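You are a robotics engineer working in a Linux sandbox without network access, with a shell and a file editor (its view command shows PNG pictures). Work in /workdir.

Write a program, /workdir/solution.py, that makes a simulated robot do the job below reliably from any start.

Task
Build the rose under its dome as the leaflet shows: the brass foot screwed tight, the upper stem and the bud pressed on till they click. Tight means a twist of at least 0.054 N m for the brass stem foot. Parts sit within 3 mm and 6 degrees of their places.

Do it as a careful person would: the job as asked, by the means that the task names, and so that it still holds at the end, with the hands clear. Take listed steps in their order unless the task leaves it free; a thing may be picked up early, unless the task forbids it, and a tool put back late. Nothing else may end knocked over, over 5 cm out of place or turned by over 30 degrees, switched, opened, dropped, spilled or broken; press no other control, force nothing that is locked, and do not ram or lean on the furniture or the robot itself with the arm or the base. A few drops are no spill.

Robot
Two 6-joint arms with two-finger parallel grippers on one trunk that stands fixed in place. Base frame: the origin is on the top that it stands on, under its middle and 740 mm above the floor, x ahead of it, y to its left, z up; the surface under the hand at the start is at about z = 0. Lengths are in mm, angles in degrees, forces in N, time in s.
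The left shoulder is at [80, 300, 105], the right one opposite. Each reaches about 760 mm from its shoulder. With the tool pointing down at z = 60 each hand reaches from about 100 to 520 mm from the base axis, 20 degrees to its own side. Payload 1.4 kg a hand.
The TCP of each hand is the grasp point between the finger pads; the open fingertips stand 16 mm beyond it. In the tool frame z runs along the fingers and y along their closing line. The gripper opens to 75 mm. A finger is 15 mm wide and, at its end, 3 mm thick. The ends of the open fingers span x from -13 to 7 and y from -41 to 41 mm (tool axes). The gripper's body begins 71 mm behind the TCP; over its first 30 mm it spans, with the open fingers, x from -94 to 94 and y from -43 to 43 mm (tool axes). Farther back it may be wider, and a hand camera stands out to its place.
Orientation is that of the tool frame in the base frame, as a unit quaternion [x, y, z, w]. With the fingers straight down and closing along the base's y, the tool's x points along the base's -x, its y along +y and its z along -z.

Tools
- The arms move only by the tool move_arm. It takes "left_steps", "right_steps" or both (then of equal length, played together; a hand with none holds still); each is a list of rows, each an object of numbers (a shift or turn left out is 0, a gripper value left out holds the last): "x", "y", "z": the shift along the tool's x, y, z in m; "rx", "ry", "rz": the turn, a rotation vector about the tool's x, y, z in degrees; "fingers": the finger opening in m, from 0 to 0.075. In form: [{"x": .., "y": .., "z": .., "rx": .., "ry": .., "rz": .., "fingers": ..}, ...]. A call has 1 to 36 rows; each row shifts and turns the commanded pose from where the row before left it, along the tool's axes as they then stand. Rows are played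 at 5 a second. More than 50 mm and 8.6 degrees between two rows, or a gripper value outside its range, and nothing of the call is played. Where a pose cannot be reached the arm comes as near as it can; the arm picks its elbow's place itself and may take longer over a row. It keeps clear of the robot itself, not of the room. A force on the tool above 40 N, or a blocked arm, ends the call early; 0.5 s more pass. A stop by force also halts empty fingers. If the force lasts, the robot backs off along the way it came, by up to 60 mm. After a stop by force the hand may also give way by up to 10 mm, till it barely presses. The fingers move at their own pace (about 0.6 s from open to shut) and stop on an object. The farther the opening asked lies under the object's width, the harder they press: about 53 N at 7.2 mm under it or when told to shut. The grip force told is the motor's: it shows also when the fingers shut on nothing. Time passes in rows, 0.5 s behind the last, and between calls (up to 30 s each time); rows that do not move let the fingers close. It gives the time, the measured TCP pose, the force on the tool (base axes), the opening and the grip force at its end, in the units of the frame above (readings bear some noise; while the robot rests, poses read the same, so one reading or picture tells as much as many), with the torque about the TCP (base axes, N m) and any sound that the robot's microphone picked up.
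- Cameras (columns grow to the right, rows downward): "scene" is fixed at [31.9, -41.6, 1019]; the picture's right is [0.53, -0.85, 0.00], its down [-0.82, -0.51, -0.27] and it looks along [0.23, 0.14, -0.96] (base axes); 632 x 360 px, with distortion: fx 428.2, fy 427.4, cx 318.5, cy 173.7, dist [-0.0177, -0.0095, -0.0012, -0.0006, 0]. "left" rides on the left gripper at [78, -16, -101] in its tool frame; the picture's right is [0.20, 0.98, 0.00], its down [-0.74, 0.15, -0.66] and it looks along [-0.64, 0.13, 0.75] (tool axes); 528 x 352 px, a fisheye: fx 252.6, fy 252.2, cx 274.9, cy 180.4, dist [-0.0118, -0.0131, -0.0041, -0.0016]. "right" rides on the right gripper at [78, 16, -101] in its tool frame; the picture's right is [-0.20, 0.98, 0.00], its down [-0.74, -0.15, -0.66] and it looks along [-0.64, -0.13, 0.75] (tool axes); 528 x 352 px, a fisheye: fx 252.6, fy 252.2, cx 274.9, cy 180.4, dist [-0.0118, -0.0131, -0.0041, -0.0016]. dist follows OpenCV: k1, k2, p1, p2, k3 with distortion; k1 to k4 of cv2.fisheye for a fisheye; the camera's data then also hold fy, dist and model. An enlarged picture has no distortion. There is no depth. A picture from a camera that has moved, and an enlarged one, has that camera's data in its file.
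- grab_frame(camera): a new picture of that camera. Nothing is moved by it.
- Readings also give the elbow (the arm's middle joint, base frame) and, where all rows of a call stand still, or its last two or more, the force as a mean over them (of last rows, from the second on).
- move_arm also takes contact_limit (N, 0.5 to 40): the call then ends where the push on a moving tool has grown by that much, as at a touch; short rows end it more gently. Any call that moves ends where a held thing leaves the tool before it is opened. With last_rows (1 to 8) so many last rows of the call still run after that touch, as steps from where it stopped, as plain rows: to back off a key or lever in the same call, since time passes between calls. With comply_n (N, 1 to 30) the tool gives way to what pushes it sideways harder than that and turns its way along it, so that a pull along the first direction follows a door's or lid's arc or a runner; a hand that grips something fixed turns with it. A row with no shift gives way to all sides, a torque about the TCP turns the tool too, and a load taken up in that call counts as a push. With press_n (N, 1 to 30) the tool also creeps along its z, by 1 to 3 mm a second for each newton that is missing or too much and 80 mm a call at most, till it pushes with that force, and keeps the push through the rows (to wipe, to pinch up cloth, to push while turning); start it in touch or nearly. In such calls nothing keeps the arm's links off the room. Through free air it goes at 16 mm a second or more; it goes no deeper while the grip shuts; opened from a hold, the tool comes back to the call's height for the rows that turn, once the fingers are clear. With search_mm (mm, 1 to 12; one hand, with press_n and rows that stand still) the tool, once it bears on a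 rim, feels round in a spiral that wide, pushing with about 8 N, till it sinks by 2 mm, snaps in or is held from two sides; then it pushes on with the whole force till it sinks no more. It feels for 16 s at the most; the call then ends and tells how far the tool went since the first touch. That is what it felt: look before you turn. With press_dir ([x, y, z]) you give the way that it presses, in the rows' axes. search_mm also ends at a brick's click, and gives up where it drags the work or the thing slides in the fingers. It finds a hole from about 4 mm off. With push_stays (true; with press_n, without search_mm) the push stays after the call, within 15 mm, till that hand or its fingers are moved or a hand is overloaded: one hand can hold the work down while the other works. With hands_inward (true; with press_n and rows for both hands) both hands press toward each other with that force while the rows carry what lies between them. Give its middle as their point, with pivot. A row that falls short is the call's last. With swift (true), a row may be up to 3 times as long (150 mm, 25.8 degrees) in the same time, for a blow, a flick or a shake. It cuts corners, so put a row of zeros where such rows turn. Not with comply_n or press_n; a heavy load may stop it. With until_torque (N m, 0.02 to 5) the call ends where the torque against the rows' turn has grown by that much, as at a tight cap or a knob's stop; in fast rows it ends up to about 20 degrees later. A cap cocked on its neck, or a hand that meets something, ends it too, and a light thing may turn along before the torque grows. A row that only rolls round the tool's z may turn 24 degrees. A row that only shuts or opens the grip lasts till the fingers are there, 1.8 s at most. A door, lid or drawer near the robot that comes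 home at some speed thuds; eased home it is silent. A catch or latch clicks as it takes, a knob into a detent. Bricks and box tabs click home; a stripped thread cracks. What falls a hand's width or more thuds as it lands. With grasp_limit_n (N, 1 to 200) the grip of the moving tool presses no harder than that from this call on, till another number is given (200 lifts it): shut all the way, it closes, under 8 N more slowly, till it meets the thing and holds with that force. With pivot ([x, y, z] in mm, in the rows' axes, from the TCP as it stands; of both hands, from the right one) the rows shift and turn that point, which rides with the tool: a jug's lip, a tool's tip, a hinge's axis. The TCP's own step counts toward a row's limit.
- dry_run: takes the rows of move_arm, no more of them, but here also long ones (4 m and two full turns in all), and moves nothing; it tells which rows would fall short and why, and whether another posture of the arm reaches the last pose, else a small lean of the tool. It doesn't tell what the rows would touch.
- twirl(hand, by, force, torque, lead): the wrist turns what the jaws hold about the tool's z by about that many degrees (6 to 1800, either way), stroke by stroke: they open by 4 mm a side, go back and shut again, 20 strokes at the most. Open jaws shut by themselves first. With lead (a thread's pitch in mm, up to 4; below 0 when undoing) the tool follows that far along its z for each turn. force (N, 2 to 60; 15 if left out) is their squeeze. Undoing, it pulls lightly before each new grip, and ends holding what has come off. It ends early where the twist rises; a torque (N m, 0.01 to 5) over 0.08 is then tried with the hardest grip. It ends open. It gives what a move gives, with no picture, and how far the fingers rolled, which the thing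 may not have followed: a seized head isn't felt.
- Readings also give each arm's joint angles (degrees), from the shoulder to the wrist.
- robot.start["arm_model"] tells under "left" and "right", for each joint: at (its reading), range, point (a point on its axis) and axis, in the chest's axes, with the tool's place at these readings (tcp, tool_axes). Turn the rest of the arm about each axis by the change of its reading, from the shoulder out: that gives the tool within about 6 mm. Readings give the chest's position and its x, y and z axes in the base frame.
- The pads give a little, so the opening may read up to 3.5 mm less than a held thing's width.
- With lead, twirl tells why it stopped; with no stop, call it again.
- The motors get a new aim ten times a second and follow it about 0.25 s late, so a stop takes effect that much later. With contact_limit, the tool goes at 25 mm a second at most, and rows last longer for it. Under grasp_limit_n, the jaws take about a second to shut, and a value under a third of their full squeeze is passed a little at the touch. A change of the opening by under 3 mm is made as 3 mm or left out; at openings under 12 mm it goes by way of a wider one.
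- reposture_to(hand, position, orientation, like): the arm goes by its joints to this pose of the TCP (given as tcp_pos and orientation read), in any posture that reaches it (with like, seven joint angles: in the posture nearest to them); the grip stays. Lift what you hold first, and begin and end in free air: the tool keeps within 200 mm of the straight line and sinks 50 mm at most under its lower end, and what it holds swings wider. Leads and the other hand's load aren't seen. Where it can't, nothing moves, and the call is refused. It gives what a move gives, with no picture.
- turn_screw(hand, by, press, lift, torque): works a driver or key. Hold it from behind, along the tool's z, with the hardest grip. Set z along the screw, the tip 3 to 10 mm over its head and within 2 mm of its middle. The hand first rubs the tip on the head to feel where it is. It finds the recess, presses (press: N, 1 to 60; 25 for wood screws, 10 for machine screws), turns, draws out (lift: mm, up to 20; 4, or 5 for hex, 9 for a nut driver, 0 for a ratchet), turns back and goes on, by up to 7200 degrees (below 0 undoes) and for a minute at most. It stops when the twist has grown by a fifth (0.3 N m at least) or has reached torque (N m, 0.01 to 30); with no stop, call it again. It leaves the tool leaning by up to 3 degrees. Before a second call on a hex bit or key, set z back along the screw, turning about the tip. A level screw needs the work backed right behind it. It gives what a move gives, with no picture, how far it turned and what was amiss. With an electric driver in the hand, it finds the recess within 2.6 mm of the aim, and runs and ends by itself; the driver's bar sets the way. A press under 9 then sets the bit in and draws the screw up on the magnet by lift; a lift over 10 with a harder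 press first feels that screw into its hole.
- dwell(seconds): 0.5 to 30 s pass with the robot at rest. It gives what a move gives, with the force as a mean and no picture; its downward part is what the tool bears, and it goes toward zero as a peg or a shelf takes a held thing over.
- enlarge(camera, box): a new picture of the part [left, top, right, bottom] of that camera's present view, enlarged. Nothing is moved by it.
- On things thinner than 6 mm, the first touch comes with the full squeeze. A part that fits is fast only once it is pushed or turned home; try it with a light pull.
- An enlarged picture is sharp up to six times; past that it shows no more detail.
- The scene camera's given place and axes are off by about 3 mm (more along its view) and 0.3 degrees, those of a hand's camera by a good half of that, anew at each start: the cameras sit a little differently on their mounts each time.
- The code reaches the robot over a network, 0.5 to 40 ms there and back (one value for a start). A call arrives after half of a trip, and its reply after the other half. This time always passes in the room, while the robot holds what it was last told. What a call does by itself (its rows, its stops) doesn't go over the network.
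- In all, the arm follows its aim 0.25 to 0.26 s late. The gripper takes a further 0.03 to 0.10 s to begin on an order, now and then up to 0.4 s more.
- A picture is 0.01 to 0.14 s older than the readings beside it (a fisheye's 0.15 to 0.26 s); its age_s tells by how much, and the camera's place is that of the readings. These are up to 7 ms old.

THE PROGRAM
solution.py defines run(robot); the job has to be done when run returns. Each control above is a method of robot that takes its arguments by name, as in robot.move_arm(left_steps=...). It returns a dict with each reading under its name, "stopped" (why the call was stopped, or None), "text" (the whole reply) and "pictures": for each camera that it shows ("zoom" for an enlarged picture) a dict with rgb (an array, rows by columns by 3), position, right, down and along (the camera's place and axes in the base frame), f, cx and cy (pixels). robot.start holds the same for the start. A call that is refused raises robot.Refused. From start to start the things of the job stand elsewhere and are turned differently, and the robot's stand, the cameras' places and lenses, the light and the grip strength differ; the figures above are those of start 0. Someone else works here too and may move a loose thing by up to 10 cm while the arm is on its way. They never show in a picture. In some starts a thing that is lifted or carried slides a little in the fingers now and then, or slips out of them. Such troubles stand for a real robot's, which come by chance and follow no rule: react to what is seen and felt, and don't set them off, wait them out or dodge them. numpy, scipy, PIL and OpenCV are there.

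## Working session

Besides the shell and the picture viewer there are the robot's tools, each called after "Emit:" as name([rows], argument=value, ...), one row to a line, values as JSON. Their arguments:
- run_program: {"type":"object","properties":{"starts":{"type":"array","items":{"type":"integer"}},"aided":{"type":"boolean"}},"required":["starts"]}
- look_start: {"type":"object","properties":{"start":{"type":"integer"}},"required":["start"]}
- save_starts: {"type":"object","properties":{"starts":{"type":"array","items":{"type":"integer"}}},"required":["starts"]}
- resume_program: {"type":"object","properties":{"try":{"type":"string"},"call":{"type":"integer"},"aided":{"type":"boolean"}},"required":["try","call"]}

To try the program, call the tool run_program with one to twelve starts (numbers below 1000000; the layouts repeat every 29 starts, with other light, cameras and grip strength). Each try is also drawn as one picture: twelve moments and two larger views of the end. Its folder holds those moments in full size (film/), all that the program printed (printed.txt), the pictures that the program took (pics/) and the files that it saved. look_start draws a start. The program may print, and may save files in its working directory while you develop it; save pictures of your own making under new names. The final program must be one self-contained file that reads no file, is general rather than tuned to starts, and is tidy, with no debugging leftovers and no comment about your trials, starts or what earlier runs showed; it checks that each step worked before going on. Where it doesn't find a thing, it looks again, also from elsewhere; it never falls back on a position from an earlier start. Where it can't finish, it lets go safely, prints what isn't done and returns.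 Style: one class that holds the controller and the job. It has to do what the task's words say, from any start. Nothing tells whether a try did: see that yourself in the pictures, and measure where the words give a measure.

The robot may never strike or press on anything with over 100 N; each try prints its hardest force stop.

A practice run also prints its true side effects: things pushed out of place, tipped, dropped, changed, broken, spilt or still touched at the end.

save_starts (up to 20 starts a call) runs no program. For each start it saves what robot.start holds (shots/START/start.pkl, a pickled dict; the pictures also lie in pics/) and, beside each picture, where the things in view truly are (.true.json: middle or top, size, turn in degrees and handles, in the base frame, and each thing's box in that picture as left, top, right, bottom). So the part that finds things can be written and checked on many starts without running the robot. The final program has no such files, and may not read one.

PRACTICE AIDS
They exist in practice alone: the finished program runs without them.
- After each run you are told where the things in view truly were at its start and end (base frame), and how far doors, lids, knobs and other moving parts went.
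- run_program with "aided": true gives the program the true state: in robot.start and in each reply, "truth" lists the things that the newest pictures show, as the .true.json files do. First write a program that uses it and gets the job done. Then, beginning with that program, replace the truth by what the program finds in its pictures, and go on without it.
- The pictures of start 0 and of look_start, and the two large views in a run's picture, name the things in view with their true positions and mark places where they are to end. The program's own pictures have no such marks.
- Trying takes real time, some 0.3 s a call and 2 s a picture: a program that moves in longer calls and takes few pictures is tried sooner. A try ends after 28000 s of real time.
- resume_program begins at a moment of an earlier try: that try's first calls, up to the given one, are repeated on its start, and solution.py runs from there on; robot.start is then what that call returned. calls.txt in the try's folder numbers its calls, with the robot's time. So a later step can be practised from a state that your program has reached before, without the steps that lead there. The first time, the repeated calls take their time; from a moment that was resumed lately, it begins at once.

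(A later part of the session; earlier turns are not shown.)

```bash
cd /workdir; cat src/c_vision.py
```

```text
def contour(profile, eye, step):
    """Edges of a solid of revolution that show from the eye: points, tangents, normals, is-silhouette."""
    profile = np.asarray(profile, float)
    d = np.diff(profile, axis=0)
    normal = unit(np.c_[d[:, 1], -d[:, 0]])
    distance, heading, rows = np.hypot(eye[0], eye[1]) + 1e-9, np.arctan2(eye[1], eye[0]), []
    for i, ((r, h), (nr, nz)) in enumerate(zip(profile, normal)):
        grazing = (r - nz * (eye[2] - h) / nr) / distance if abs(nr) > 1e-6 else 2
        if abs(grazing) < 1:
            n = max(1, round(norm(d[i]) / step))
            side = profile[i] + np.outer((np.arange(n) + 0.5) / n, d[i])
            for a in (np.arccos(grazing), -np.arccos(grazing)):
                rows.append(np.c_[side, np.tile([a, -nz, nr, 0, nr, nz, 1], (n, 1))])
        if i and r > 0:
            n = max(8, int(2 * np.pi * r / step))
            a = (np.arange(n) + 0.5) * 2 * np.pi / n
            before, after = [m[0] * (distance * np.cos(a) - r) + m[1] * (eye[2] - h) > 0 for m in normal[i - 1:i + 1]]
            rim = (before != after) & (d[i - 1, 0] * d[i, 1] > d[i - 1, 1] * d[i, 0])
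            crease = before & after & (normal[i - 1] @ normal[i] < 0.9)
            mean = unit(normal[i - 1] + normal[i])
            rows.append(np.c_[np.tile([r, h], (n, 1)), a, np.tile([0, 0, 1, *mean], (n, 1)), rim][rim | crease])
    r, h, a, tr, tz, ta, nr, nz, rim = np.concatenate(rows).T
    c, s = np.cos(a + heading), np.sin(a + heading)
    points = np.c_[r * c, r * s, h]
    seen = ~hidden(profile, points, eye)
    tangents, normals = np.c_[tr * c - ta * s, tr * s + ta * c, tz], np.c_[nr * c, nr * s, nz]
    return points[seen], tangents[seen], normals[seen], rim[seen] > 0


def strung(corners, step):
    """Edges along a polygon, in the same form."""
    corners = np.asarray(corners, float)
    ends = np.r_[0, np.cumsum(norm(np.diff(corners, axis=0)))]
    count = 1 + int(ends[-1] / step)
    at = (np.arange(count) + 0.5) * ends[-1] / count
    k = np.searchsorted(ends, at) - 1
    tangents = unit(corners[k + 1] - corners[k])
    return corners[k] + (at - ends[k])[:, None] * tangents, tangents, np.cross(tangents, UP), np.ones(count, bool)


def hidden(profile, points, eye):
    """Which points the solid of revolution hides from the eye."""
    profile = np.asarray(profile, float)
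    span = max(np.ptp(profile[:, 1]), 2 * profile[:, 0].max())
    along = points[:, None] + unit(eye - points)[:, None] * (span * np.linspace(0.08, 1, 40) ** 2)[:, None]
    r, h = np.hypot(along[..., 0], along[..., 1]), along[..., 2]
    inside = np.zeros(r.shape, bool)
    for (r0, h0), (r1, h1) in zip(profile, profile[1:]):
        if h0 != h1:
            t = (h - h0) / (h1 - h0)
            inside ^= (t >= 0) & (t < 1) & (r < r0 + t * (r1 - r0) - 0.05 * np.sign(h1 - h0))
    return inside.any(1)


def project(view, points):
    """Pixels of points of the base frame, in a pinhole or a fisheye picture."""
    X = (points - view.pose[:3, 3]) @ view.pose[:3, :3]
    if view.dist is None:
        scale = 1 / np.maximum(X[..., 2], 1)
    else:
        r = np.hypot(X[..., 0], X[..., 1]) + 1e-9
        a = np.arctan2(r, X[..., 2])
        scale = a * np.polyval([*view.dist[::-1], 1], np.minimum(a, 1.4) ** 2) / r
    return view.centre + view.f * X[..., :2] * scale[..., None]


def sample(image, pixels, outside=0):
    pixels = np.clip(pixels, -9999, 9999).astype(np.float32)
    return cv2.remap(image, pixels[..., 0], pixels[..., 1], cv2.INTER_LINEAR, borderValue=outside)


def visible(view, pixels):
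    return sample(view.free, pixels[None])[0] > 0.99 if len(pixels) else np.zeros(0, bool)


def cover(view, points, rim=2):
    """Marks what the hull of the points hides in the picture."""
    ahead = (points - view.pose[:3, 3]) @ view.pose[:3, 2] > 5
    if ahead.sum() > 2:
        hull = cv2.convexHull(np.clip(project(view, points[ahead]), -9999, 9999).astype(np.int32))
        cv2.fillConvexPoly(view.free, hull, 0)
        cv2.polylines(view.free, [hull], True, 0, 2 * rim + 1)


def mask_fingers(view, tool, opening):
    for finger in finger_points(opening):
        for k in range(len(finger) - 1):
            cover(view, apply(tool, finger[k:k + 2].reshape(-1, 3)), 2 + int(view.f / 120))
    if view.dist is not None:
        v, u = np.indices(view.free.shape)
        view.free[(v > 265) | (np.hypot(u - view.centre[0], v - view.centre[1]) > view.f)] = 0


def outline(view, shape, T, spacing):
    """The edges of a shape at pose T: points, their pixels, outward directions there, is-silhouette."""
    eye = apply(inverse(T), view.pose[:3, 3])
    step = spacing * norm(eye - [0, 0, shape.middle]) / view.f
    edges = [strung(corners, step) for corners in shape.wires]
    if shape.profile is not None:
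        round_edges = contour(shape.profile, eye, step)
        edges.append([a[round_edges[0][:, 2] <= shape.regular] for a in round_edges])
    points, tangents, normals, rim = map(np.concatenate, zip(*edges))
    points, tangents, normals = apply(T, points), tangents @ T[:3, :3].T, normals @ T[:3, :3].T
    pixels = project(view, points)
    across = unit(project(view, points + 0.05 * tangents) - pixels)[:, ::-1] * [1, -1]
    across *= np.where(((project(view, points + 0.05 * normals) - pixels) * across).sum(1) < 0, -1, 1)[:, None]
    return points, pixels, across, rim


def edge_maps(image, free, blur=1.5):
    """How clearly each pixel lies on an edge, for eight directions."""
    gx, gy = cv2.Sobel(image, cv2.CV_32F, 1, 0) / 8, cv2.Sobel(image, cv2.CV_32F, 0, 1) / 8
    xx, xy, yy = [(a * b).sum(2) for a, b in ((gx, gx), (gx, gy), (gy, gy))]
    maps = []
    for a in np.arange(8) * np.pi / 8:
        c, s = np.cos(a), np.sin(a)
        share = (c * c * xx + 2 * c * s * xy + s * s * yy) / (xx + yy + 0.01)
        maps.append(cv2.GaussianBlur((share ** 4).astype(np.float32), (0, 0), blur))
    maps = np.array(maps)
    return (maps - maps.mean()) * (free > 0.99)


def edge_votes(maps, pixels, across, reach):
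    """Mean edge strength under an outline for every second shift within reach."""
    direction = np.round(np.arctan2(across[:, 1], across[:, 0]) * 8 / np.pi).astype(int) % 8
    votes = np.zeros((reach + 1, reach + 1), np.float32)
    for (u, v), k in zip(np.round(pixels).astype(int) - reach, direction):
        i, j = max(0, (1 - v) // 2), max(0, (1 - u) // 2)
        if i <= reach and j <= reach:
            patch = maps[k, v + 2 * i:v + 2 * reach + 1:2, u + 2 * j:u + 2 * reach + 1:2]
            votes[i:i + patch.shape[0], j:j + patch.shape[1]] += patch
    return votes / max(len(pixels), 1)


def search(view, shape, guesses, reach, keep):
    """Shifts each guessed pose across the picture; gives the poses that lie best on edges."""
    if view.edges is None:
        view.edges = edge_maps(view.image, view.free)
    found = []
    for T in guesses:
        depth = (apply(T, [0, 0, shape.middle]) - view.pose[:3, 3]) @ view.pose[:3, 2]
        span = int(np.clip(reach * view.f / depth, 2, 160))
        _, pixels, across, _ = outline(view, shape, T, 5)
        votes = edge_votes(view.edges, pixels, across, span)
        v, u = np.nonzero(votes == cv2.dilate(votes, np.ones((5, 5))))
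        for k in np.argsort(-votes[v, u])[:keep]:
            by = np.array([2 * u[k] - span, 2 * v[k] - span]) * depth / view.f
            found.append((votes[v[k], u[k]], shifted(T, view.pose[:3, :2] @ by)))
    return [T for _, T in sorted(found, key=lambda item: -item[0])[:keep]]


def edges_near(image, pixels, across, reach):
    """Offsets and strengths of the edges met on a short line across each outline point."""
    steps = np.arange(-reach - 1, reach + 1.01, 0.5)
    lines = pixels[:, None] + steps[:, None] * across[:, None]
    aside = (across[:, ::-1] * [-1, 1])[:, None]
    values = sum(sample(image, lines + k * aside) for k in (-1.5, 0, 1.5)) / 3
    slope = norm(values[:, 2:] - values[:, :-2])
    a, b, c = slope[:, :-2], slope[:, 1:-1], slope[:, 2:]
    offsets = steps[2:-2] + np.clip(0.25 * (a - c) / np.minimum(a - 2 * b + c, -1e-9), -0.5, 0.5)
    return offsets, np.where((b >= a) & (b > c), b * b / (b * b + 0.25 ** 2), 0)


def refine(views, shape, T, prior, spread, widths=(5, 3, 2, 1.2, 0.8, 0.8)):
    """Pulls the outline onto the edges of the pictures, held by a prior pose and its covariance.

    Gives the pose, the share of the outline that found an edge, and the covariance."""
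    centre, firmness = np.array([0, 0, shape.middle]), inverse(spread)
    for width in widths:
        middle, parts = apply(T, centre), []
        for view in views:
            points, pixels, across, _ = outline(view, shape, T, 3)
            seen = visible(view, pixels)
            if seen.sum() >= 12:
                points, pixels, across = points[seen], pixels[seen], across[seen]
                slope = np.stack([((project(view, points + 0.01 * e) - pixels) * across).sum(1) / 0.01
                                  for e in np.eye(3)], 1)
                parts.append((np.c_[slope, np.radians(np.cross(points - middle, slope))],
                              *edges_near(view.image, pixels, across, int(2.5 * width + 2))))
        if not parts:
            return SimpleNamespace(pose=T, quality=0, spread=spread)
        J, offsets, strengths = map(np.concatenate, zip(*parts))
        pull = firmness @ np.r_[apply(prior, centre) - middle, rotvec(prior[:3, :3] @ T[:3, :3].T)]
        x = np.zeros(6)
        for _ in range(5):
            match = strengths * np.exp(-0.5 * ((offsets - (J @ x)[:, None]) / width) ** 2)
            total = match.sum(1)
            weight = total / (total + 0.15) * np.minimum(total, 1) / (1.5 * max(width, 1)) ** 2
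            H = J.T @ (J * weight[:, None]) + firmness
            x = np.linalg.solve(H, J.T @ (weight * (match * offsets).sum(1) / (total + 1e-9)) + pull)
        R = rotation(x[3:]) @ T[:3, :3]
        T = pose(R, middle + x[:3] - R @ centre)
    return SimpleNamespace(pose=T, quality=match.max(1).mean(), spread=inverse(H))


def covariance(across, along, tilt, spin=1., R=np.eye(3)):
    """Spread of a pose: shifts across and along the z of the frame R, turns off and about it."""
    A = np.kron(np.eye(2), R) * [across, across, along, tilt, tilt, spin]
    return A @ A.T


def locate(view, shape, guesses, spread, reach, keep=3):
    """The best fit of a shape within reach of the guessed poses."""
    fits = [refine([view], shape, T, T, spread) for T in search(view, shape, guesses, reach, keep)]
    return max(fits, key=lambda fit: fit.quality)


def colours(view):
    """How surely each pixel is green, red, brass and wood."""
    level = np.log(view.image ** 2 + 6)
    a, b = level[..., 1] - level[..., 0], level[..., 1] - level[..., 2]

    def above(value, softness):
        return np.clip(0.5 + value / softness, 0, 1)

    red = above(-a - 0.75, 0.3) * above(0.35 - b, 0.2)
    return np.dstack([above(a + 0.02, 0.1) * above(a + b - 0.48, 0.3), red,
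                      above(-a - 0.06, 0.1) * above(b + 0.6 * a - 0.48, 0.2),
                      above(-a - 0.04, 0.1) * above(b - a - 0.3, 0.2) * (1 - red)])


def map_points(height, cell=2.):
    x, y = np.meshgrid(np.arange(*AREA[0], cell), np.arange(*AREA[1], cell))
    return np.dstack([x, y, np.full(x.shape, height)])


def top_view(view, height, image=None):
    """The picture as a map of the level plane at that height (rows along y, columns along x), and its free part."""
    pixels = project(view, map_points(height))
    return sample(view.image if image is None else image, pixels), sample(view.free, pixels)


def fused(views, height, paint):
    """The mean top view of what paint makes of each picture, and how well each cell was seen."""
    total, seen = 0, 0
    for view in views:
        values, free = top_view(view, height, paint(view))
        ray = view.pose[:3, 3] - map_points(height)
        weight = (free > 0.99) * (300 * np.maximum(ray[..., 2], 0) / norm(ray) ** 2) ** 2
        total, seen = total + values * weight[..., None], seen + weight
    return (total / (seen[..., None] + 0.01)).astype(np.float32), seen


def map_peaks(score, count, gap, cell=2.):
    """Places (x, y) and heights of the highest peaks of a map, at least gap apart."""
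    score, places = score.astype(np.float32), []
    for _ in range(count):
        v, u = np.unravel_index(score.argmax(), score.shape)
        places.append((np.array([AREA[0][0] + cell * u, AREA[1][0] + cell * v]), score[v, u]))
        cv2.circle(score, (int(u), int(v)), int(gap / cell), -1e9, -1)
    return places


def outline_votes(maps, points, directions, cell=2.):
    """Mean edge strength under a flat outline, for each cell of the map as its origin."""
    steps = np.round(points / cell).astype(int)
    pad, (rows, columns) = abs(steps).max(), maps.shape[1:]
    padded = np.pad(maps, ((0, 0), (pad, pad), (pad, pad)))
    return sum(padded[round(a / 22.5) % 8, v:v + rows, u:u + columns]
               for (u, v), a in zip(steps + pad, directions)) / len(steps)


def ring_votes(maps, radius):
    a = np.arange(48) * 7.5
    return outline_votes(maps, radius * turn(2, a)[:, :2, 0], a)
```

```bash
cd /workdir; cat src/d_motion.py
```

```text
class RoseBuilder:
    """Controller and job. A step that goes wrong raises RuntimeError and is tried again."""

    def __init__(self, robot):
        self.robot = robot
        self.readings = {key: value for key, value in robot.start.items() if key != 'pictures'}
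        self.read = {hand: self.joint_readings(hand) for hand in HANDS}
        self.aim = {hand: None for hand in HANDS}
        self.commanded = {hand: None for hand in HANDS}
        self.drag = {hand: np.c_[FRICTION, 0.15 * np.eye(6)[1], -0.07 * np.eye(6)[1], np.zeros(6)] for hand in HANDS}
        self.doubt = {hand: np.tile(np.diag([0.25, 0.04, 0.04, 0.1]) ** 2, (6, 1, 1)) for hand in HANDS}
        self.biased = {hand: np.zeros(6) for hand in HANDS}
        self.first = dict(self.read)
        self.errors = {hand: USUAL_ERRORS for hand in HANDS}
        self.base = {hand: self.base_pose(hand, USUAL_ERRORS) for hand in HANDS}
        self.mount = {hand: self.picture_mount(hand, robot.start['pictures'][hand]) for hand in HANDS}
        self.lens = {hand: self.picture_view(robot.start['pictures'][hand], np.eye(4)) for hand in HANDS}
        self.resting = {hand: True for hand in HANDS}
        self.held = {hand: None for hand in HANDS}
        self.things = {}
        self.built = []
        self.sightings = []
        self.glances = []
        self.spot = 0
        self.board = self.leaflet = None
        self.explored = False
        self.random = np.random.default_rng(0)

    # ---- Readings ----

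    def call(self, tool, **arguments):
        reply = getattr(self.robot, tool)(**arguments)
        self.readings.update({key: value for key, value in reply.items() if key != 'pictures'})
        if 'left_tcp_pos' in reply:
            self.read = {hand: self.joint_readings(hand) for hand in HANDS}
        return reply

    def joint_readings(self, hand):
        """Joint angles that agree best with the rounded angles and the rounded tool pose."""
        q = np.delete(np.array(self.readings[hand + '_joint angles'], float), 2)
        T, J = forward(hand, q), jacobian(hand, q)
        R = Rotation.from_quat(self.readings[hand + '_orientation']).as_matrix()
        miss = np.r_[self.readings[hand + '_tcp_pos'] - T[:3, 3], rotvec(R @ T[:3, :3].T)]
        weight = np.array([0.4, 0.4, 0.4, 0.6, 0.6, 0.6])
        return q + np.linalg.lstsq(np.r_[J * weight[:, None], np.eye(6)], np.r_[miss * weight, np.zeros(6)], None)[0]

    def opening(self, hand):
        return self.readings[hand + '_grip_width']

    def links(self, hand):
        """Joint angles behind the gears' backlash."""
        lag = 0 if self.aim[hand] is None else self.aim[hand] - self.read[hand]
        return self.read[hand] - BACKLASH * np.clip(2 * lag / FRICTION, -1, 1)

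    @staticmethod
    def deviation(hand, q, errors):
        """How far the true joint angles lie from the read ones: offsets, and bending under the arm's weight."""
        bend = weight_torques(hand, q) * errors[12:15]
        return errors[:6] + bend @ np.eye(6)[1:4]

    def base_pose(self, hand, errors):
        """Where the arm truly stands, counted from where the fingertips were read at the start."""
        q, lean = self.first[hand], pose(rotation([*errors[18:], 0]))
        tips = (lean @ forward(hand, q + self.deviation(hand, q, errors)))[:3, 3]
        return shifted(lean, forward(hand, q)[:3, 3] + errors[15:18] - tips)

    def joints(self, hand):
        q = self.links(hand)
        return q + self.deviation(hand, q, self.errors[hand])

    def as_read(self, hand, q):
        errors = self.errors[hand]
        return q - self.deviation(hand, q - errors[:6], errors)

    def tool(self, hand, q=None):
        """The true pose of the tool, now or at true joint angles."""
        return self.base[hand] @ forward(hand, self.joints(hand) if q is None else q)

    def solve(self, hand, poses):
        return solve_joints(hand, inverse(self.base[hand]) @ poses)

    # ---- Obstacles ----

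    def floor_height(self, points):
        if self.board is None:
            return np.full(np.shape(points)[:-1], BOARD_TOP)
        return np.where(box_distance(np.asarray(points) * [1, 1, 0], self.board, BOARD_HALF) <= 0, BOARD_TOP, 0.)

    def distances(self, points, ignore=()):
        """How far the points are from the room and from the parts on the table."""
        x, y, z = np.moveaxis(points, -1, 0)
        gaps = [z - (BOARD_TOP if self.board is None else 0), np.hypot(x, y) - np.where(z < 110, 52, 35),
                y + 570, 660 - y, 640 - x]
        gaps += [np.maximum(np.hypot(*np.moveaxis(points - arm_base(hand), -1, 0)[:2]) - 75, z - 12) for hand in HANDS]
        if self.board is not None:
            gaps.append(box_distance(points, self.board, BOARD_HALF))
        if self.leaflet is not None:
            gaps.append(box_distance(points, self.leaflet, LEAFLET_HALF))
        if not self.explored:
            gaps.append(box_distance(points, pose(None, [450, 0, 0]), [300, 600, 200]))
        for name, T in self.things.items():
            if name not in ignore:
                gaps += [cylinder_distance(points, T, *cylinder) for cylinder in PARTS[name].hull]
        return np.min(gaps, 0)

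    def spheres(self, hand, q, opening, load):
        """Spheres round the arm and round its load, which is a part's name and its pose in the tool."""
        centres, radii, in_hand = arm_spheres(hand, q, opening)
        centres = apply(self.base[hand], centres)
        if load:
            ring = np.c_[np.cos(np.arange(8) * np.pi / 4), np.sin(np.arange(8) * np.pi / 4)]
            skin = np.concatenate([np.c_[r * ring, np.full(8, h)] for r, bottom, top in PARTS[load[0]].hull
                                   for h in np.linspace(bottom, top, 2 + int((top - bottom) / 30))])
            centres = np.concatenate([apply(self.tool(hand, q), apply(load[1], skin)), centres], -2)
            radii, in_hand = np.r_[np.zeros(len(skin)), radii], in_hand + len(skin)
        return centres, radii, in_hand

    def clearance(self, hand, q, opening=None, ignore=(), load=True, both=True, guided=False):
        """The least gap round the arm for each row of joint angles. Fingertips guided by sight need less."""
        opening = self.opening(hand) if opening is None else opening
        centres, radii, in_hand = self.spheres(hand, q, opening, self.held[hand] if load is True else load)
        away = norm(centres[:, :-3] - self.tool(hand, q)[:, None, :3, 3])
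        gaps = self.distances(centres[:, :-3], ignore) - radii[:-3] - np.clip(away / 25 - 4, 0, 8)
        if guided:
            gaps *= np.interp(away, [25, 60, 140], [10, 3, 1.5])
        own = np.minimum(cylinder_distance(centres[:, :in_hand], pose(None, arm_base(hand)), 60, -105, 45),
                         norm(centres[:, :in_hand, None] - centres[:, None, -5:-1]).min(-1) - 50) - radii[:in_hand]
        least = np.minimum(gaps.min(1), own.min(1))
        if both:
            other = HANDS[hand == 'left']
            theirs, their_radii, _ = self.spheres(other, self.joints(other), self.opening(other), self.held[other])
            a, b = [(r > 0) | (np.arange(len(r)) % 5 == 0) for r in (radii, their_radii)]
            mine = centres[:, a]
            squares = (mine ** 2).sum(-1)[..., None] - 2 * mine @ theirs[b].T + (theirs[b] ** 2).sum(-1)
            apart = np.sqrt(np.maximum(squares, 0)) - radii[a, None] - their_radii[b]
            least = np.minimum(least, apart.min((1, 2)) - 25)
        return least

    def joint_margin(self, hand, q):
        """Degrees left to the nearest joint limit or singular posture, for true joint angles."""
        read = q - self.errors[hand][:6]
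        heading = turn(2, SIDE[hand] * read[..., 0])[..., 0]
        outreach = ((chain(hand, read)[1][3] - arm_base(hand)) * heading).sum(-1)
        margin = np.minimum(np.minimum(read - LOWER, UPPER - read).min(-1), (outreach - 65) / 4)
        return np.nan_to_num(margin, nan=-99)

    def room(self, hand, poses, margin=3.5, **options):
        """Joint angles and clearance for tool poses; the clearance is -99 out of reach."""
        q = self.solve(hand, poses)
        gap = np.full(len(q), -99.)
        within = np.flatnonzero(self.joint_margin(hand, q) > margin)
        for start in range(0, len(within), 400):
            some = within[start:start + 400]
            gap[some] = self.clearance(hand, q[some], **options)
        return q, gap

    def route(self, hand, goal, margin=16):
        """Corners of a short, free way in joint space, or None."""
        ends = np.array([self.joints(hand), goal])
        end_gaps, slack = self.clearance(hand, ends), min(3, self.joint_margin(hand, ends).min() - 2)

        def free(q):
            needed = (end_gaps - 1 + 0.15 * norm((q[:, None] - ends) * LEVERS)).min(1)
            return (self.clearance(hand, q) > np.minimum(needed, margin)) & (self.joint_margin(hand, q) > slack)

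        if free(subdivide(ends, 1.5)).all():
            return ends
        lifts = np.array([[0, -a, b, 0, 0, 0] for a, b in ((5, 0), (12, 0), (12, -8), (24, 0), (24, 12), (35, 8))])
        bases = ends[0] + np.linspace(0, 1, 4)[:, None] * (ends[1] - ends[0])
        nodes = np.r_[ends, (bases[:, None] + lifts).reshape(-1, 6)]
        for scatter in (8, 16, 28):
            extra = bases[self.random.integers(4, size=50)] + lifts[self.random.integers(6, size=50)]
            nodes = np.r_[nodes, extra + self.random.normal(0, scatter, (50, 6))]
            nodes = np.r_[ends, nodes[2:][free(nodes[2:])]]
            cost, checked = norm((nodes[:, None] - nodes) * LEVERS) + 15, set()
            for _ in range(150):
                length, before = dijkstra(cost, indices=1, return_predecessors=True)
                if length[0] > 1e5:
                    break
                way = [0]
                while way[-1] != 1:
                    way.append(before[way[-1]])
                for a, b in zip(way, way[1:]):
                    if (a, b) not in checked and not free(subdivide(nodes[[a, b]], 1.5)).all():
                        cost[a, b] = cost[b, a] = 1e6
                        break
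                    checked.add((a, b))
                else:
                    return nodes[way]
        return None

    # ---- Motion ----

    def anchor(self, hand, q=None):
        """Rows are relative; this makes the commanded pose a known one, by default the one that is read."""
        q = np.clip(self.read[hand] if q is None else q, LOWER + 0.5, UPPER - 0.5)
        T = forward(hand, q)
        position, orientation = T[:3, 3].round(1), Rotation.from_matrix(T[:3, :3]).as_quat().round(3)
        self.call('reposture_to', hand=hand, position=position.tolist(), orientation=orientation.tolist(),
                  like=np.insert(q, 2, 0).tolist())
        self.commanded[hand] = pose(Rotation.from_quat(orientation).as_matrix(), position)
        self.aim[hand], self.resting[hand] = q, False

    def row_to(self, hand, T):
        """The next row. The robot rounds its rows, so each makes up for the rounding of those before."""
        step = inverse(self.commanded[hand]) @ T
        shift, turning = step[:3, 3].round(1), rotvec(step[:3, :3]).round(2)
        self.commanded[hand] = self.commanded[hand] @ pose(rotation(turning), shift)
        return dict(zip(('x', 'y', 'z', 'rx', 'ry', 'rz'), np.r_[shift / 1000, turning].tolist()))

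    def play(self, hand, aims, opening=None, **options):
        """Sends commanded joint angles, a row for each; gives the text of the replies."""
        rows, text = [], ''
        for last, aim in zip([self.aim[hand], *aims], aims):
            count = 1 + int(max(norm((aim - last) * LEVERS) / 45, abs(aim - last)[3:].max() / 7))
            while True:
                T = forward(hand, np.linspace(last, aim, count + 1))
                D = inverse(T[:-1]) @ T[1:]
                if norm(D[:, :3, 3]).max() < 48 and norm(rotvec(D[:, :3, :3])).max() < 8.4:
                    break
                count += 1
            rows += [self.row_to(hand, goal) for goal in T[1:]]
        if opening is not None:
            rows[0]['fingers'] = float(np.clip(opening, 0, 75)) / 1000
        self.aim[hand], self.resting[hand] = np.array(aims[-1]), False
        for start in range(0, len(rows), 36):
            reply = self.call('move_arm', **{hand + '_steps': rows[start:start + 36]}, **options)
            text += reply['text']
            if reply['stopped'] or 'out of reach' in reply['text']:
                self.note('STOP', hand, reply['stopped'], self.read[hand], 'aim', self.aim[hand], level=0)  # dev
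                self.anchor(hand)
                raise RuntimeError('the %s arm was stopped: %s' % (hand, reply['stopped'] or 'out of reach'))
        return text

    def bias(self, hand, q, push=0.):
        """The lead that carries the load's weight and makes it push down."""
        if not self.held[hand]:
            return yielding(hand, q, -push * UP, np.array([0., 0., 16.]))
        name, grasp = self.held[hand]
        shape = PARTS[name]
        return (yielding(hand, q, shape.weight * UP, apply(grasp, [0, 0, shape.middle]))
                + yielding(hand, q, -push * UP, grasp[:3, 3]))

    def lead(self, hand, path, push=0.):
        """Commands for a path of true joint angles, each ahead by what friction holds back.

        The lead is built up gently before and eased afterwards, so that no joint is shaken loose or creeps on.
        Also gives the last direction of each joint, and the last bias."""
        last = self.links(hand)
        lag, directions, aims = self.aim[hand] - last - self.biased[hand], np.zeros(6), []
        for true in path:
            q, bias = self.as_read(hand, true), self.bias(hand, true, push)
            moving = abs(q - last) > 0.04
            directions = np.where(moving, np.sign(q - last), directions)
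            terms = lag_terms(hand, q, directions) * self.drag[hand]
            needed = np.where(moving, terms.sum(1), lag)
            if not aims:
                aims += [self.aim[hand] + k * (needed - lag + bias - self.biased[hand]) for k in (0.4, 0.8)]
            lag, last = needed, np.where(moving, q, last)
            aims.append(last + lag + bias)
        aims += [aims[-1] - k * terms[:, :2].sum(1) for k in (0, 0, 0, 0.2, 0.4)]
        return list(np.clip(aims, LOWER + 0.5, UPPER - 0.5)), directions, bias

    def follow(self, hand, path, opening=None, learn=True, push=0.):
        """Moves through true joint angles, a row for each; in free air it learns how far the joints stay behind."""
        aims, directions, self.biased[hand] = self.lead(hand, path, push)
        text = self.play(hand, aims, opening)
        self.resting[hand] = True
        if learn:
            terms = lag_terms(hand, self.links(hand), directions) * abs(directions)[:, None]
            lag = aims[-3] - self.links(hand) - self.biased[hand]
            surprise = np.clip(lag - (terms * self.drag[hand]).sum(1), -0.6, 0.6)
            P = self.doubt[hand] + np.diag([0.02, 0.002, 0.002, 0.01]) ** 2
            spread = np.einsum('jab,jb->ja', P, terms)
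            gain = spread / ((spread * terms).sum(1) + (0.2 if len(path) < 6 else 0.35) ** 2)[:, None]
            self.drag[hand] = self.drag[hand] + gain * surprise[:, None]
            self.doubt[hand] = P - gain[:, :, None] * spread[:, None]
        return text

    def travel(self, hand, goal, opening=None):
        """Goes round all obstacles to these joint angles."""
        corners = self.route(hand, goal)
        if corners is None:
            raise RuntimeError('no free way for the %s arm' % hand)
        self.run_route(hand, corners, opening)

    def run_route(self, hand, corners, opening=None):
        """Moves from corner to corner, gently at each."""
        path, stride = [], 16 if self.held[hand] else 24
        for a, b in zip(corners, corners[1:]):
            count = 3 + int(max(norm((b - a) * LEVERS) / stride, abs(b - a).max() / 4.4))
            path += list(a + (b - a) * eased(count)[:, None])
        self.follow(hand, path, opening)

    def line(self, hand, goal, stride):
        """True joint angles that take the tool straight to a pose."""
        T = self.tool(hand)
        length = max(norm(goal[:3, 3] - T[:3, 3]), 2 * norm(rotvec(goal[:3, :3] @ T[:3, :3].T)))
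        count = 1 + int(length / stride)
        path = self.solve(hand, between(T, goal, np.arange(1, count + 1) / count))
        if self.joint_margin(hand, path).min() < -1:
            raise RuntimeError('out of reach for the %s arm' % hand)
        return path

    def slide(self, hand, goal, stride=8, **options):
        return self.follow(hand, self.line(hand, goal, stride), **options)

    def trim(self, hand, goal, point, weights):
        """The weighted miss of a point of the tool, and the joint angles that mend it best.

        A joint either rests or slips a fair step, and each that slips brings its own scatter."""
        subsets = (np.arange(1, 64)[:, None] >> np.arange(6)) & 1
        q, T = self.joints(hand), self.tool(hand)
        miss = np.r_[apply(goal, point) - apply(T, point), rotvec(goal[:3, :3] @ T[:3, :3].T)] * weights
        J = jacobian(hand, q)
        J[:3] += np.radians(np.cross(J[3:].T, T[:3, :3] @ point)).T
        J *= np.array(weights)[:, None]
        steps = np.linalg.pinv(J * subsets[:, None]) @ miss * subsets
        steps = np.sign(steps) * np.maximum(abs(steps), 0.12) * subsets
        cost = norm(steps @ J.T - miss) ** 2 + 0.06 * subsets @ (SCATTER * norm(J.T)) ** 2
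        cost += 99 * (self.joint_margin(hand, q + steps) < 1)
        return norm(miss), q + steps[cost.argmin()]

    def settle(self, hand, goal, point=(0, 0, 16), weights=(2, 2, 0.7, 0.7, 0.7, 0.15), tries=8, learn=True):
        """Trims the pose till the weighted miss is under one."""
        for _ in range(tries):
            miss, q = self.trim(hand, goal, point, weights)
            if miss < 1:
                return True
            self.follow(hand, np.linspace(self.joints(hand), q, 3)[1:], learn=learn)
        return False

    def relax(self, hand):
        """Takes the strain out of the joints, so that the hand stays put when it lets go."""
        self.biased[hand] = self.bias(hand, self.joints(hand))
        lag = np.clip(self.aim[hand] - self.links(hand) - self.biased[hand], -0.4 * FRICTION, 0.4 * FRICTION)
        self.play(hand, list(np.linspace(self.aim[hand], self.links(hand) + self.biased[hand] + lag, 5)[1:]))

    def grip(self, hand, opening, force=200):
        """Moves the fingers only; gives their opening."""
        self.play(hand, [self.aim[hand]] * 3, opening, grasp_limit_n=force)
        return self.opening(hand)
```

```bash
cd /workdir; cat src/e_look.py src/f_handle.py src/g_plan.py
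```

```text
    # ---- Pictures ----

    def picture_mount(self, hand, picture):
        """The camera's pose in the tool, as the picture gives it."""
        R = Rotation.from_matrix(np.c_[picture['right'], picture['down'], picture['along']]).as_matrix()
        return inverse(forward(hand, self.read[hand])) @ pose(R, picture['position'])

    @staticmethod
    def picture_view(picture, camera):
        image = cv2.GaussianBlur(np.sqrt(np.asarray(picture['rgb'], np.float32)), (0, 0), 0.8)
        free = np.zeros(image.shape[:2], np.float32)
        free[3:-3, 3:-3] = 1
        return SimpleNamespace(image=image, free=free, edges=None, pose=camera, f=picture['f'],
                               centre=np.array([picture['cx'], picture['cy']]),
                               dist=np.array(picture['dist']) if picture.get('model') == 'fisheye' else None)

    def camera(self, hand, links, errors):
        """The true pose of a hand's camera."""
        tool = self.base_pose(hand, errors) @ forward(hand, links + self.deviation(hand, links, errors))
        return tool @ self.mount[hand] @ pose(rotation(errors[9:12]), errors[6:9])

    def come_to_rest(self, hand):
        for _ in range(4):
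            before = self.read[hand]
            if self.resting[hand]:
                return
            self.call('dwell', seconds=0.5)
            self.resting[hand] = abs(self.read[hand] - before).max() < 0.15

    def take(self, hand, point=None, radius=None, fingers=False):
        """A picture by the hand's camera: the whole of it, or enlarged round a point."""
        self.come_to_rest(hand)
        links = self.links(hand)
        camera = self.camera(hand, links, self.errors[hand])
        if point is None:
            picture = self.call('grab_frame', camera=hand)['pictures'][hand]
        else:
            lens = self.lens[hand]
            lens.pose = camera
            half = max(36, lens.f * np.arctan(radius / norm(point - lens.pose[:3, 3])))
            size = np.array(lens.image.shape[1::-1])
            middle = np.clip(project(lens, point), 30, size - 30)
            box = np.r_[np.maximum(middle - half, 0), np.minimum(middle + half, size)]
            picture = self.call('enlarge', camera=hand, box=[int(v) for v in box])['pictures']['zoom']
        view = self.picture_view(picture, camera)
        view.hand, view.links = hand, links
        if not fingers:
            mask_fingers(view, self.tool(hand), self.opening(hand))
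        return view

    def viewpoints(self, hand, point, distance, elevation=(25, 80), count=1500, margin=15):
        """Joint angles of free poses from which the camera sees the point beyond the fingertips."""
        u = self.random.uniform(size=(7, count))
        heading = np.degrees(np.arctan2(*(point - arm_base(hand))[1::-1]))
        R = (turn(2, heading + 50 * u[0] - 25) @ turn(1, 10 - 75 * u[1]) @ turn(0, 60 * u[2] - 30) @ DOWNWARD
             @ turn(2, 200 * u[3] - 100))
        ray = unit(np.c_[0.5 * u[4] - 0.25, -0.22 - 0.25 * u[5], np.ones(count)]) @ self.mount[hand][:3, :3].T
        seen = self.mount[hand][:3, 3] + ray * (distance[0] + (distance[1] - distance[0]) * u[6])[:, None]
        poses = pose(R, point - (R @ seen[..., None])[..., 0])
        steep = 90 - angle_between((R @ ray[..., None])[..., 0], -UP)
        q, gap = self.room(hand, poses[(steep > elevation[0]) & (steep < elevation[1])], margin=5)
        return q[gap > margin]

    def look_at(self, hand, point, distance, elevation=(25, 80), unlike=()):
        """Moves to a near viewpoint, or to one whose joint angles differ most from those given."""
        for stretch in (1, 1.3, 1.7, 2.2):
            q = self.viewpoints(hand, point, np.array(distance) * stretch, elevation)
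            if len(q) > 5:
                cost = norm((q - self.joints(hand)) * LEVERS)
                if len(unlike):
                    cost = 0.02 * cost - norm((q[:, None] - np.array(unlike)) * [2, 1.5, 1.5, 1, 1, 0.6]).min(1)
                for k in np.argsort(cost)[:4]:
                    corners = self.route(hand, q[k])
                    if corners is not None:
                        return self.run_route(hand, corners)
        raise RuntimeError('no viewpoint for the %s hand' % hand)

    # ---- Calibration ----

    def retract(self, hand):
        """From the start pose back and up, away from whatever stands ahead."""
        self.anchor(hand)
        T = self.tool(hand)
        back = shifted(T, [-55, 0, 25])
        self.slide(hand, back, 15, opening=30)
        high = pose(turn(1, -20) @ DOWNWARD, [min(back[0, 3] - 40, 270), T[1, 3], 235])
        self.slide(hand, high, 25)

    def lookout(self, hand, q=HOME):
        """Goes to one of the high postures from which the camera overlooks the table."""
        self.travel(hand, q + self.deviation(hand, q, self.errors[hand]))

    def glance(self, hand):
        """Takes a wide picture and keeps it for the search."""
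        self.glances.append(self.take(hand))
        return self.glances[-1]

    def measure_mount(self, hand):
        """Finds the camera's place on the hand from the outline of the open fingers."""
        self.grip(hand, 75)
        for q in (HOME, *LOOKOUTS):
            self.lookout(hand, q)
            view = self.take(hand, apply(self.tool(hand), [0, 0, 4]), 52, fingers=True)
            fit = locate(view, FINGERS, [self.tool(hand)], covariance(2.5, 2.5, 0.15, 0.15), 6)
            self.show(view, [(FINGERS, fit.pose)], 'fingers %.2f' % fit.quality)  # dev
            if fit.quality > 0.6:
                self.mount[hand] = inverse(fit.pose) @ view.pose
                break
        self.grip(hand, 30)

    def sight_plinth(self, hand, guess, reach):
        """Fits the plinth in an enlarged picture and keeps the sighting for the calibration."""
        shape = PARTS['plinth']
        view = self.take(hand, apply(guess, [0, 0, 20]), 72 + reach)
        eye, ray = view.pose[:3, 3], guess[:3, 3] - view.pose[:3, 3]
        guesses = []
        for slip in (0, -2.5, 2.5, -5, 5, -7.5, 7.5) if reach > 15 else (0,):
            R = rotation(slip * unit(np.cross(ray, UP)))
            guesses.append(pose(R.T, eye + ray * ray[2] / min((R @ ray)[2], ray[2] / 2)))
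        fit = locate(view, shape, guesses, covariance(15, 15, 4 if reach > 15 else 1), reach, 4)
        self.show(view, [(shape, fit.pose)], 'plinth %.2f' % fit.quality)  # dev
        if fit.quality < 0.45:
            return None
        self.sightings.append(SimpleNamespace(hand=hand, links=view.links, spot=self.spot,
                                              seen=inverse(view.pose) @ fit.pose))
        return fit.pose

    def calibrate(self):
        """Finds joint offsets, camera mounts and bending such that all sightings show one level plinth."""
        spots = sorted({s.spot for s in self.sightings})
        groups = []
        for hand in HANDS:
            own = [s for s in self.sightings if s.hand == hand]
            if own:
                groups.append((hand, *[np.array(v) for v in zip(*[(s.links, s.seen, spots.index(s.spot))
                                                                  for s in own])]))

        def misses(x):
            errors = dict(zip(HANDS, USUAL_ERRORS + x[:40].reshape(2, 20) * ERROR_SPREAD))
            places = np.c_[x[40:].reshape(-1, 2), np.full(len(spots), BOARD_TOP + 20)]
            out = [x[:40]]
            for hand, links, seen, spot in groups:
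                T = self.camera(hand, links, errors[hand]) @ seen
                noise = 0.2 + norm(seen[:, :3, 3])[:, None] / 700
                out.append(((T[:, :3, 3] + 20 * T[:, :3, 2] - places[spot]) / noise).ravel())
                out.append((np.degrees(T[:, :2, 2]) / 0.2).ravel())
            return np.concatenate(out)

        start = np.r_[np.zeros(40), np.tile(self.things['plinth'][:2, 3], len(spots))]
        x = least_squares(misses, least_squares(misses, start, max_nfev=4).x, loss='soft_l1', f_scale=2, ftol=1e-4).x
        self.note('calibration', len(self.sightings), 'rms %.2f max %.1f' % (misses(x)[40:].std(), abs(misses(x)[40:]).max()), x[3:6] * 2.5, x[23:26] * 2.5, x[-2:], level=2)  # dev
        self.errors = dict(zip(HANDS, USUAL_ERRORS + x[:40].reshape(2, 20) * ERROR_SPREAD))
        self.base = {hand: self.base_pose(hand, self.errors[hand]) for hand in HANDS}
        self.things['plinth'] = pose(None, [*x[-2:], BOARD_TOP])
        for view in self.glances:
            view.pose = self.camera(view.hand, view.links, self.errors[view.hand])

    def overlook(self, hand):
        """Goes the round of the lookouts, and sights the plinth from each that shows a large circle."""
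        for q in LOOKOUTS:
            self.lookout(hand, q)
            maps = edge_maps(*top_view(self.glance(hand), 16))
            votes = np.max([ring_votes(maps, r) for r in range(52, 77, 4)], 0)
            for place, strength in map_peaks(votes, 2, 60):
                self.note('ring', place, strength)  # dev
                known = self.things.get('plinth')
                if strength > 0.3 and (known is None or norm(place - known[:2, 3]) < 110):
                    found = self.sight_plinth(hand, pose(None, [*place, BOARD_TOP]), 35)
                    if found is not None:
                        self.things['plinth'] = found
                        self.calibrate()
                        break

    def study_plinth(self, hand, count, distance):
        """Looks at the plinth from very different postures and calibrates with what was seen."""
        for _ in range(count):
            known = [s.links for s in self.sightings if s.hand == hand]
            self.look_at(hand, apply(self.things['plinth'], [0, 0, 20]), distance, unlike=known)
            if self.sight_plinth(hand, self.things['plinth'], 25 if len(known) < 4 else 10) is not None:
                self.calibrate()

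    # ---- Measuring parts ----

    def mask_part(self, view, name, T):
        for radius, bottom, top in PARTS[name].hull:
            ring = (radius + 1) * turn(2, np.arange(16) * 22.5)[:, :, 0]
            cover(view, apply(T, np.r_[ring + bottom * UP, ring + top * UP]))

    def close_up(self, hand, name, T, reach):
        shape = PARTS[name]
        return self.take(hand, apply(T, [0, 0, shape.middle]), np.hypot(shape.radius, shape.middle) + reach)

    def measure(self, hand, name, reach=8):
        """Looks at a loose part once more from where the hand is; gives the quality of the fit."""
        T = self.things[name]
        view = self.close_up(hand, name, T, reach + 4)
        fit = locate(view, PARTS[name], [T], covariance(reach, 1.5, 1.5, 4), reach)
        self.show(view, [(PARTS[name], fit.pose)], '%s %.2f' % (name, fit.quality))  # dev
        self.note('measure', name, fit.quality, fit.pose[:3, 3], fit.pose[:3, 2], 'shift', fit.pose[:3, 3] - T[:3, 3])  # dev
        self.things[name] = fit.pose
        if 20 < tilt_of(fit.pose) < 160:
            self.things[name] = pose(turn(2, heading_of(fit.pose[:3, 2])) @ turn(1, tilt_of(fit.pose)), fit.pose[:3, 3])
        return fit.quality

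    def measure_load(self, hand, slack=1.):
        """Fits the part in the hand; gives the picture."""
        name, grasp = self.held[hand]
        tool = self.tool(hand)
        view = self.close_up(hand, name, tool @ grasp, 14)
        tool = self.tool(hand)
        A = np.kron(np.eye(2), tool[:3, :3]) * [3, 1, 3, 1.5, 6, 1.5] * slack
        fit = locate(view, PARTS[name], [tool @ grasp], A @ A.T, 5 * slack)
        self.show(view, [(PARTS[name], fit.pose)], 'held %s %.2f' % (name, fit.quality))  # dev
        self.held[hand] = name, inverse(tool) @ fit.pose
        self.note('load', name, fit.quality, self.held[hand][1][:3, 3], self.held[hand][1][:3, 2], 'shift', self.held[hand][1][:3, 3] - grasp[:3, 3])  # dev
        return view

    def set_plinth(self, T):
        for name in ['plinth', *self.built]:
            self.things[name] = T @ pose(None, [0, 0, PARTS[name].seat])

    def measure_plinth(self, hand, close=(), reach=6):
        """Fits the plinth with what is built on it, past the part in the hand."""
        shape, T = assembly(self.built), self.things['plinth']
        views = [self.take(hand, apply(T, [0, 0, 25]), 72 + reach), *close]
        if self.held[hand]:
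            for view in views:
                self.mask_part(view, self.held[hand][0], self.tool(hand) @ self.held[hand][1])
        level, spread = pose(None, T[:3, 3]), covariance(reach, 3, 0.4)
        fit = locate(views[0], shape, [level], spread, reach)
        fit = refine(views, shape, fit.pose, shifted(level, fit.pose[:3, 3] - T[:3, 3]), spread, (4, 2.5, 1.5, 1))
        for view in views: self.show(view, [(shape, fit.pose)], 'base %.2f' % fit.quality)  # dev
        self.note('base', fit.quality, fit.pose[:3, 3], fit.pose[:3, 2], 'shift', fit.pose[:3, 3] - T[:3, 3])  # dev
        self.set_plinth(fit.pose)
        return fit.quality

    # ---- Taking and placing ----

    def rate(self, hand, poses, lifts, **options):
        """How roomy each tool pose is, on its way up as well; below zero it can't be taken."""
        score = np.full(len(poses), 99.)
        for lift in lifts:
            live = np.flatnonzero(score > 0)
            q, gap = self.room(hand, shifted(poses[live], lift * UP), guided=True, both=False, **options)
            spare = np.minimum(gap - 4, 2.5 * (self.joint_margin(hand, q) - 3.5))
            spare = np.minimum(spare, 30 - 0.1 * np.nan_to_num(abs(q[:, 4:] - [90, 0]).sum(1)))
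            score[live] = np.minimum(score[live], spare)
        return np.minimum(score, 30)

    def go_to(self, hand, T):
        self.travel(hand, self.solve(hand, T))

    def pick(self, hand, name, grasp, lift=30):
        """Takes a part; grasp is the tool's pose in the part's frame."""
        _, _, width, opening, force = PARTS[name].grip
        self.grip(hand, opening)
        self.go_to(hand, shifted(self.things[name] @ grasp, lift * UP))
        self.measure(hand, name)
        self.slide(hand, shifted(self.things[name] @ grasp, 10 * UP), 5)
        self.measure(hand, name, 3)
        self.settle(hand, shifted(self.things[name] @ grasp, 4 * UP), weights=(1.2, 1.2, 0.5, 0.5, 0.5, 0.15))
        self.settle(hand, self.things[name] @ grasp, weights=(1.2, 1.2, 1.2, 0.5, 0.5, 0.15), tries=4, learn=False)
        found = self.grip(hand, 0, force)
        self.note('gripped', name, found, self.readings[hand + '_gripper_force'], 'miss', self.tool(hand)[:3, 3] - (self.things[name] @ grasp)[:3, 3], level=0)  # dev
        self.held[hand] = name, inverse(self.tool(hand)) @ self.things.pop(name)
        self.slide(hand, shifted(self.tool(hand), lift * UP), 5)
        self.measure_load(hand)

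    def tool_for(self, hand, T, spun):
        """The tool pose that puts the load at T, turned about its axis as near as can be to the tool pose spun."""
        grasp = self.held[hand][1]
        R = spun[:3, :3] @ grasp[:3, :3]
        return pose(swing(R[:, 2], T[:3, 2]) @ R, T[:3, 3]) @ inverse(grasp)

    def seat(self, name, above=0.):
        return self.things['plinth'] @ pose(None, [0, 0, PARTS[name].seat + above])

    def offset(self, hand):
        """Where the load's foot is, from its seat."""
        name, grasp = self.held[hand]
        return (inverse(self.seat(name)) @ self.tool(hand) @ grasp)[:3, 3]

    def align(self, hand, spun, above):
        """Brings the load over its seat by sight."""
        name = self.held[hand][0]
        for _ in range(4):
            self.measure_plinth(hand, [self.measure_load(hand, 0.5)])
            goal, point = self.tool_for(hand, self.seat(name, above), spun), self.held[hand][1][:3, 3]
            self.note('offset', name, self.offset(hand), angle_between((self.tool(hand) @ self.held[hand][1])[:3, 2], UP), level=0)  # dev
            if self.trim(hand, goal, point, (1.5, 1.5, 0.4, 0.6, 0.6, 0.1))[0] < 1:
                return
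            self.settle(hand, goal, point, (2, 2, 0.5, 0.7, 0.7, 0.1))

    def step_down(self, hand, spun, by, push=0., aside=(0, 0)):
        """One small step of the load toward its seat; gives how far above it the load then is."""
        name, grasp = self.held[hand]
        goal = self.tool_for(hand, shifted(self.seat(name, self.offset(hand)[2] - by), [*aside, 0]), spun)
        q = self.trim(hand, goal, grasp[:3, 3], (2, 2, 1.2, 0.7, 0.7, 0.1))[1]
        text = self.follow(hand, np.linspace(self.joints(hand), q, 4)[1:], learn=False, push=push)
        self.note('  down', name, 'push', push, self.offset(hand), 'ft', self.readings[hand + '_ft_force'], 'w', self.opening(hand), level=0)  # dev
        return self.offset(hand)[2]

    def let_go(self, hand, opening, lift=30):
        name, grasp = self.held[hand]
        self.things[name] = self.tool(hand) @ grasp
        self.held[hand] = None
        self.relax(hand)
        self.grip(hand, opening)
        self.slide(hand, shifted(self.tool(hand), lift * UP), 5)

    def put_down(self, hand, T, lift=25):
        """Sets the load down at T and lets go."""
        name = self.held[hand][0]
        spun = T @ inverse(self.held[hand][1])
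        self.go_to(hand, shifted(spun, lift * UP))
        self.measure_load(hand)
        goal = self.tool_for(hand, T, spun)
        self.slide(hand, shifted(goal, 7 * UP), 4)
        self.settle(hand, shifted(goal, 4 * UP), weights=(0.4, 0.4, 0.5, 0.7, 0.7, 0.1))
        self.slide(hand, shifted(goal, -2.5 * UP), 1.5, learn=False)
        self.note('down', name, self.tool(hand)[:3, 3] - goal[:3, 3], self.readings[hand + '_ft_force'], level=0)  # dev
        self.let_go(hand, PARTS[name].grip[3], lift)

    def free_spots(self, name, room):
        """Places on the board with so much room round them, the roomiest first."""
        x, y = grid(np.arange(-100, 101, 25), np.arange(-275, 276, 25))
        spots = apply(self.board, np.c_[x, y, np.full(len(x), BOARD_TOP)])
        gaps = np.min([norm(spots[:, :2] - apply(T, [0, 0, PARTS[other].middle])[:2])
                       - np.hypot(PARTS[other].radius, 15) for other, T in self.things.items() if other != name], 0)
        return spots[[k for k in np.argsort(-gaps) if gaps[k] > room]]

    # ---- Screwing ----

    def circle(self, hand, start, end, height, tilt, push=0., sink=0., stride=4.):
        """Swings the tool about the foot's axis from one spin to another."""
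        count = 4 + int(abs(end - start) / stride)
        t = eased(count)
        poses = self.seat('foot') @ pose(None, (height - sink * t)[:, None] * UP) @ grasp_pose('foot', tilt, start + (end - start) * t)
        self.follow(hand, self.solve(hand, poses), learn=not self.held[hand], push=push)
        return poses[-1]

    # ---- Planning ----

    def plan(self, name, grasps, targets, lifts=(0, 30), hands=HANDS):
        """The best hand, grasp and target for a part, or None.

        grasps are (tilt, spins, penalty); targets are poses of the part and their penalties."""
        options = dict(opening=PARTS[name].grip[3], load=None, ignore=[name])
        best, (poses, penalties) = None, targets
        for hand in hands:
            for tilt, spins, penalty in grasps:
                if best and AMPLE - penalty - penalties.min() < best.score:
                    continue
                G = grasp_pose(name, tilt, np.array(spins, float))
                picks = self.rate(hand, self.things[name] @ G, (0, 30), **options)
                g = picks.argmax()
                if picks[g] > 0:
                    places = self.rate(hand, poses @ G[g], lifts, **options)
                    total = np.minimum(np.minimum(places, picks[g]), AMPLE) + 0.05 * (places + picks[g] - 60)
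                    total = np.where(places > 0, total - penalties - penalty, -999)
                    k = total.argmax()
                    if places[k] > 0 and (not best or total[k] > best.score):
                        best = SimpleNamespace(score=total[k], hand=hand, grasp=G[g], target=poses[k],
                                               tool=poses[k] @ G[g])
                        best.info = 'tilt %d pick %.1f place %.1f pen %.1f' % (tilt, picks[g], places[k], penalties[k])  # dev
        self.note('plan', name, best and (best.hand, round(best.score, 1), best.info, best.target[:3, 3], best.target[:3, 2]), level=0)  # dev
        return best

    def plan_standing(self, name):
        """Takes a lying part aslant and stands it up, leaning as little as can be."""
        spots = self.free_spots(name, 45)[:30]
        k, yaw, lean = grid(range(len(spots)), np.arange(0, 360, 30), (0, 4, 8, 12, 16))
        grasps = [(tilt, [180 * (tilt < 0)], 0) for tilt in (-38, -42, -46, -50, -54, 46, 50, 54, 58, 62)]
        return self.plan(name, grasps, (resting(name, spots[k.astype(int)], yaw, lean), 0.04 * lean ** 2))

    def plan_turning(self, name):
        """Lays a lying part down where it is easy to take aslant."""
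        spots, tilt = self.free_spots(name, 70)[:30], PARTS[name].lying
        k, yaw = grid(range(len(spots)), np.arange(0, 360, 15))
        poses = resting(name, spots[k.astype(int)], yaw, np.full(len(k), tilt))
        options = dict(opening=PARTS[name].grip[3], load=None, ignore=[name])
        aslant = [[self.rate(hand, poses @ pose(turn(0, slip)) @ grasp_pose(name, 44 - tilt, 180), (0, 30), **options)
                   for slip in (0,)] for hand in HANDS]
        worth = np.min(aslant, 1).max(0)
        grasps = [(sign * (tilt + lean), [180 * (sign < 0)], 0.1 * abs(lean))
                  for lean in (0, -12, 12, -24, 24) for sign in (1, -1)]
        return self.plan(name, grasps, (poses[worth > 3], np.maximum(10 - worth[worth > 3], 0)))

    def move_part(self, name, plan):
        self.pick(plan.hand, name, plan.grasp)
        self.put_down(plan.hand, plan.target)

    def plan_mounting(self, name, hands=HANDS):
        """Takes an upright part from above and brings it to its seat."""
        shape, spins = PARTS[name], np.arange(0, 360, 10)
        grasps = [(tilt, spins, 0.3 * abs(tilt - shape.tilts[0])) for tilt in shape.tilts]
        targets = self.seat(name) @ pose(turn(2, spins)), np.zeros(len(spins))
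        return self.plan(name, grasps, targets, (0, shape.entry + 14), hands)
```

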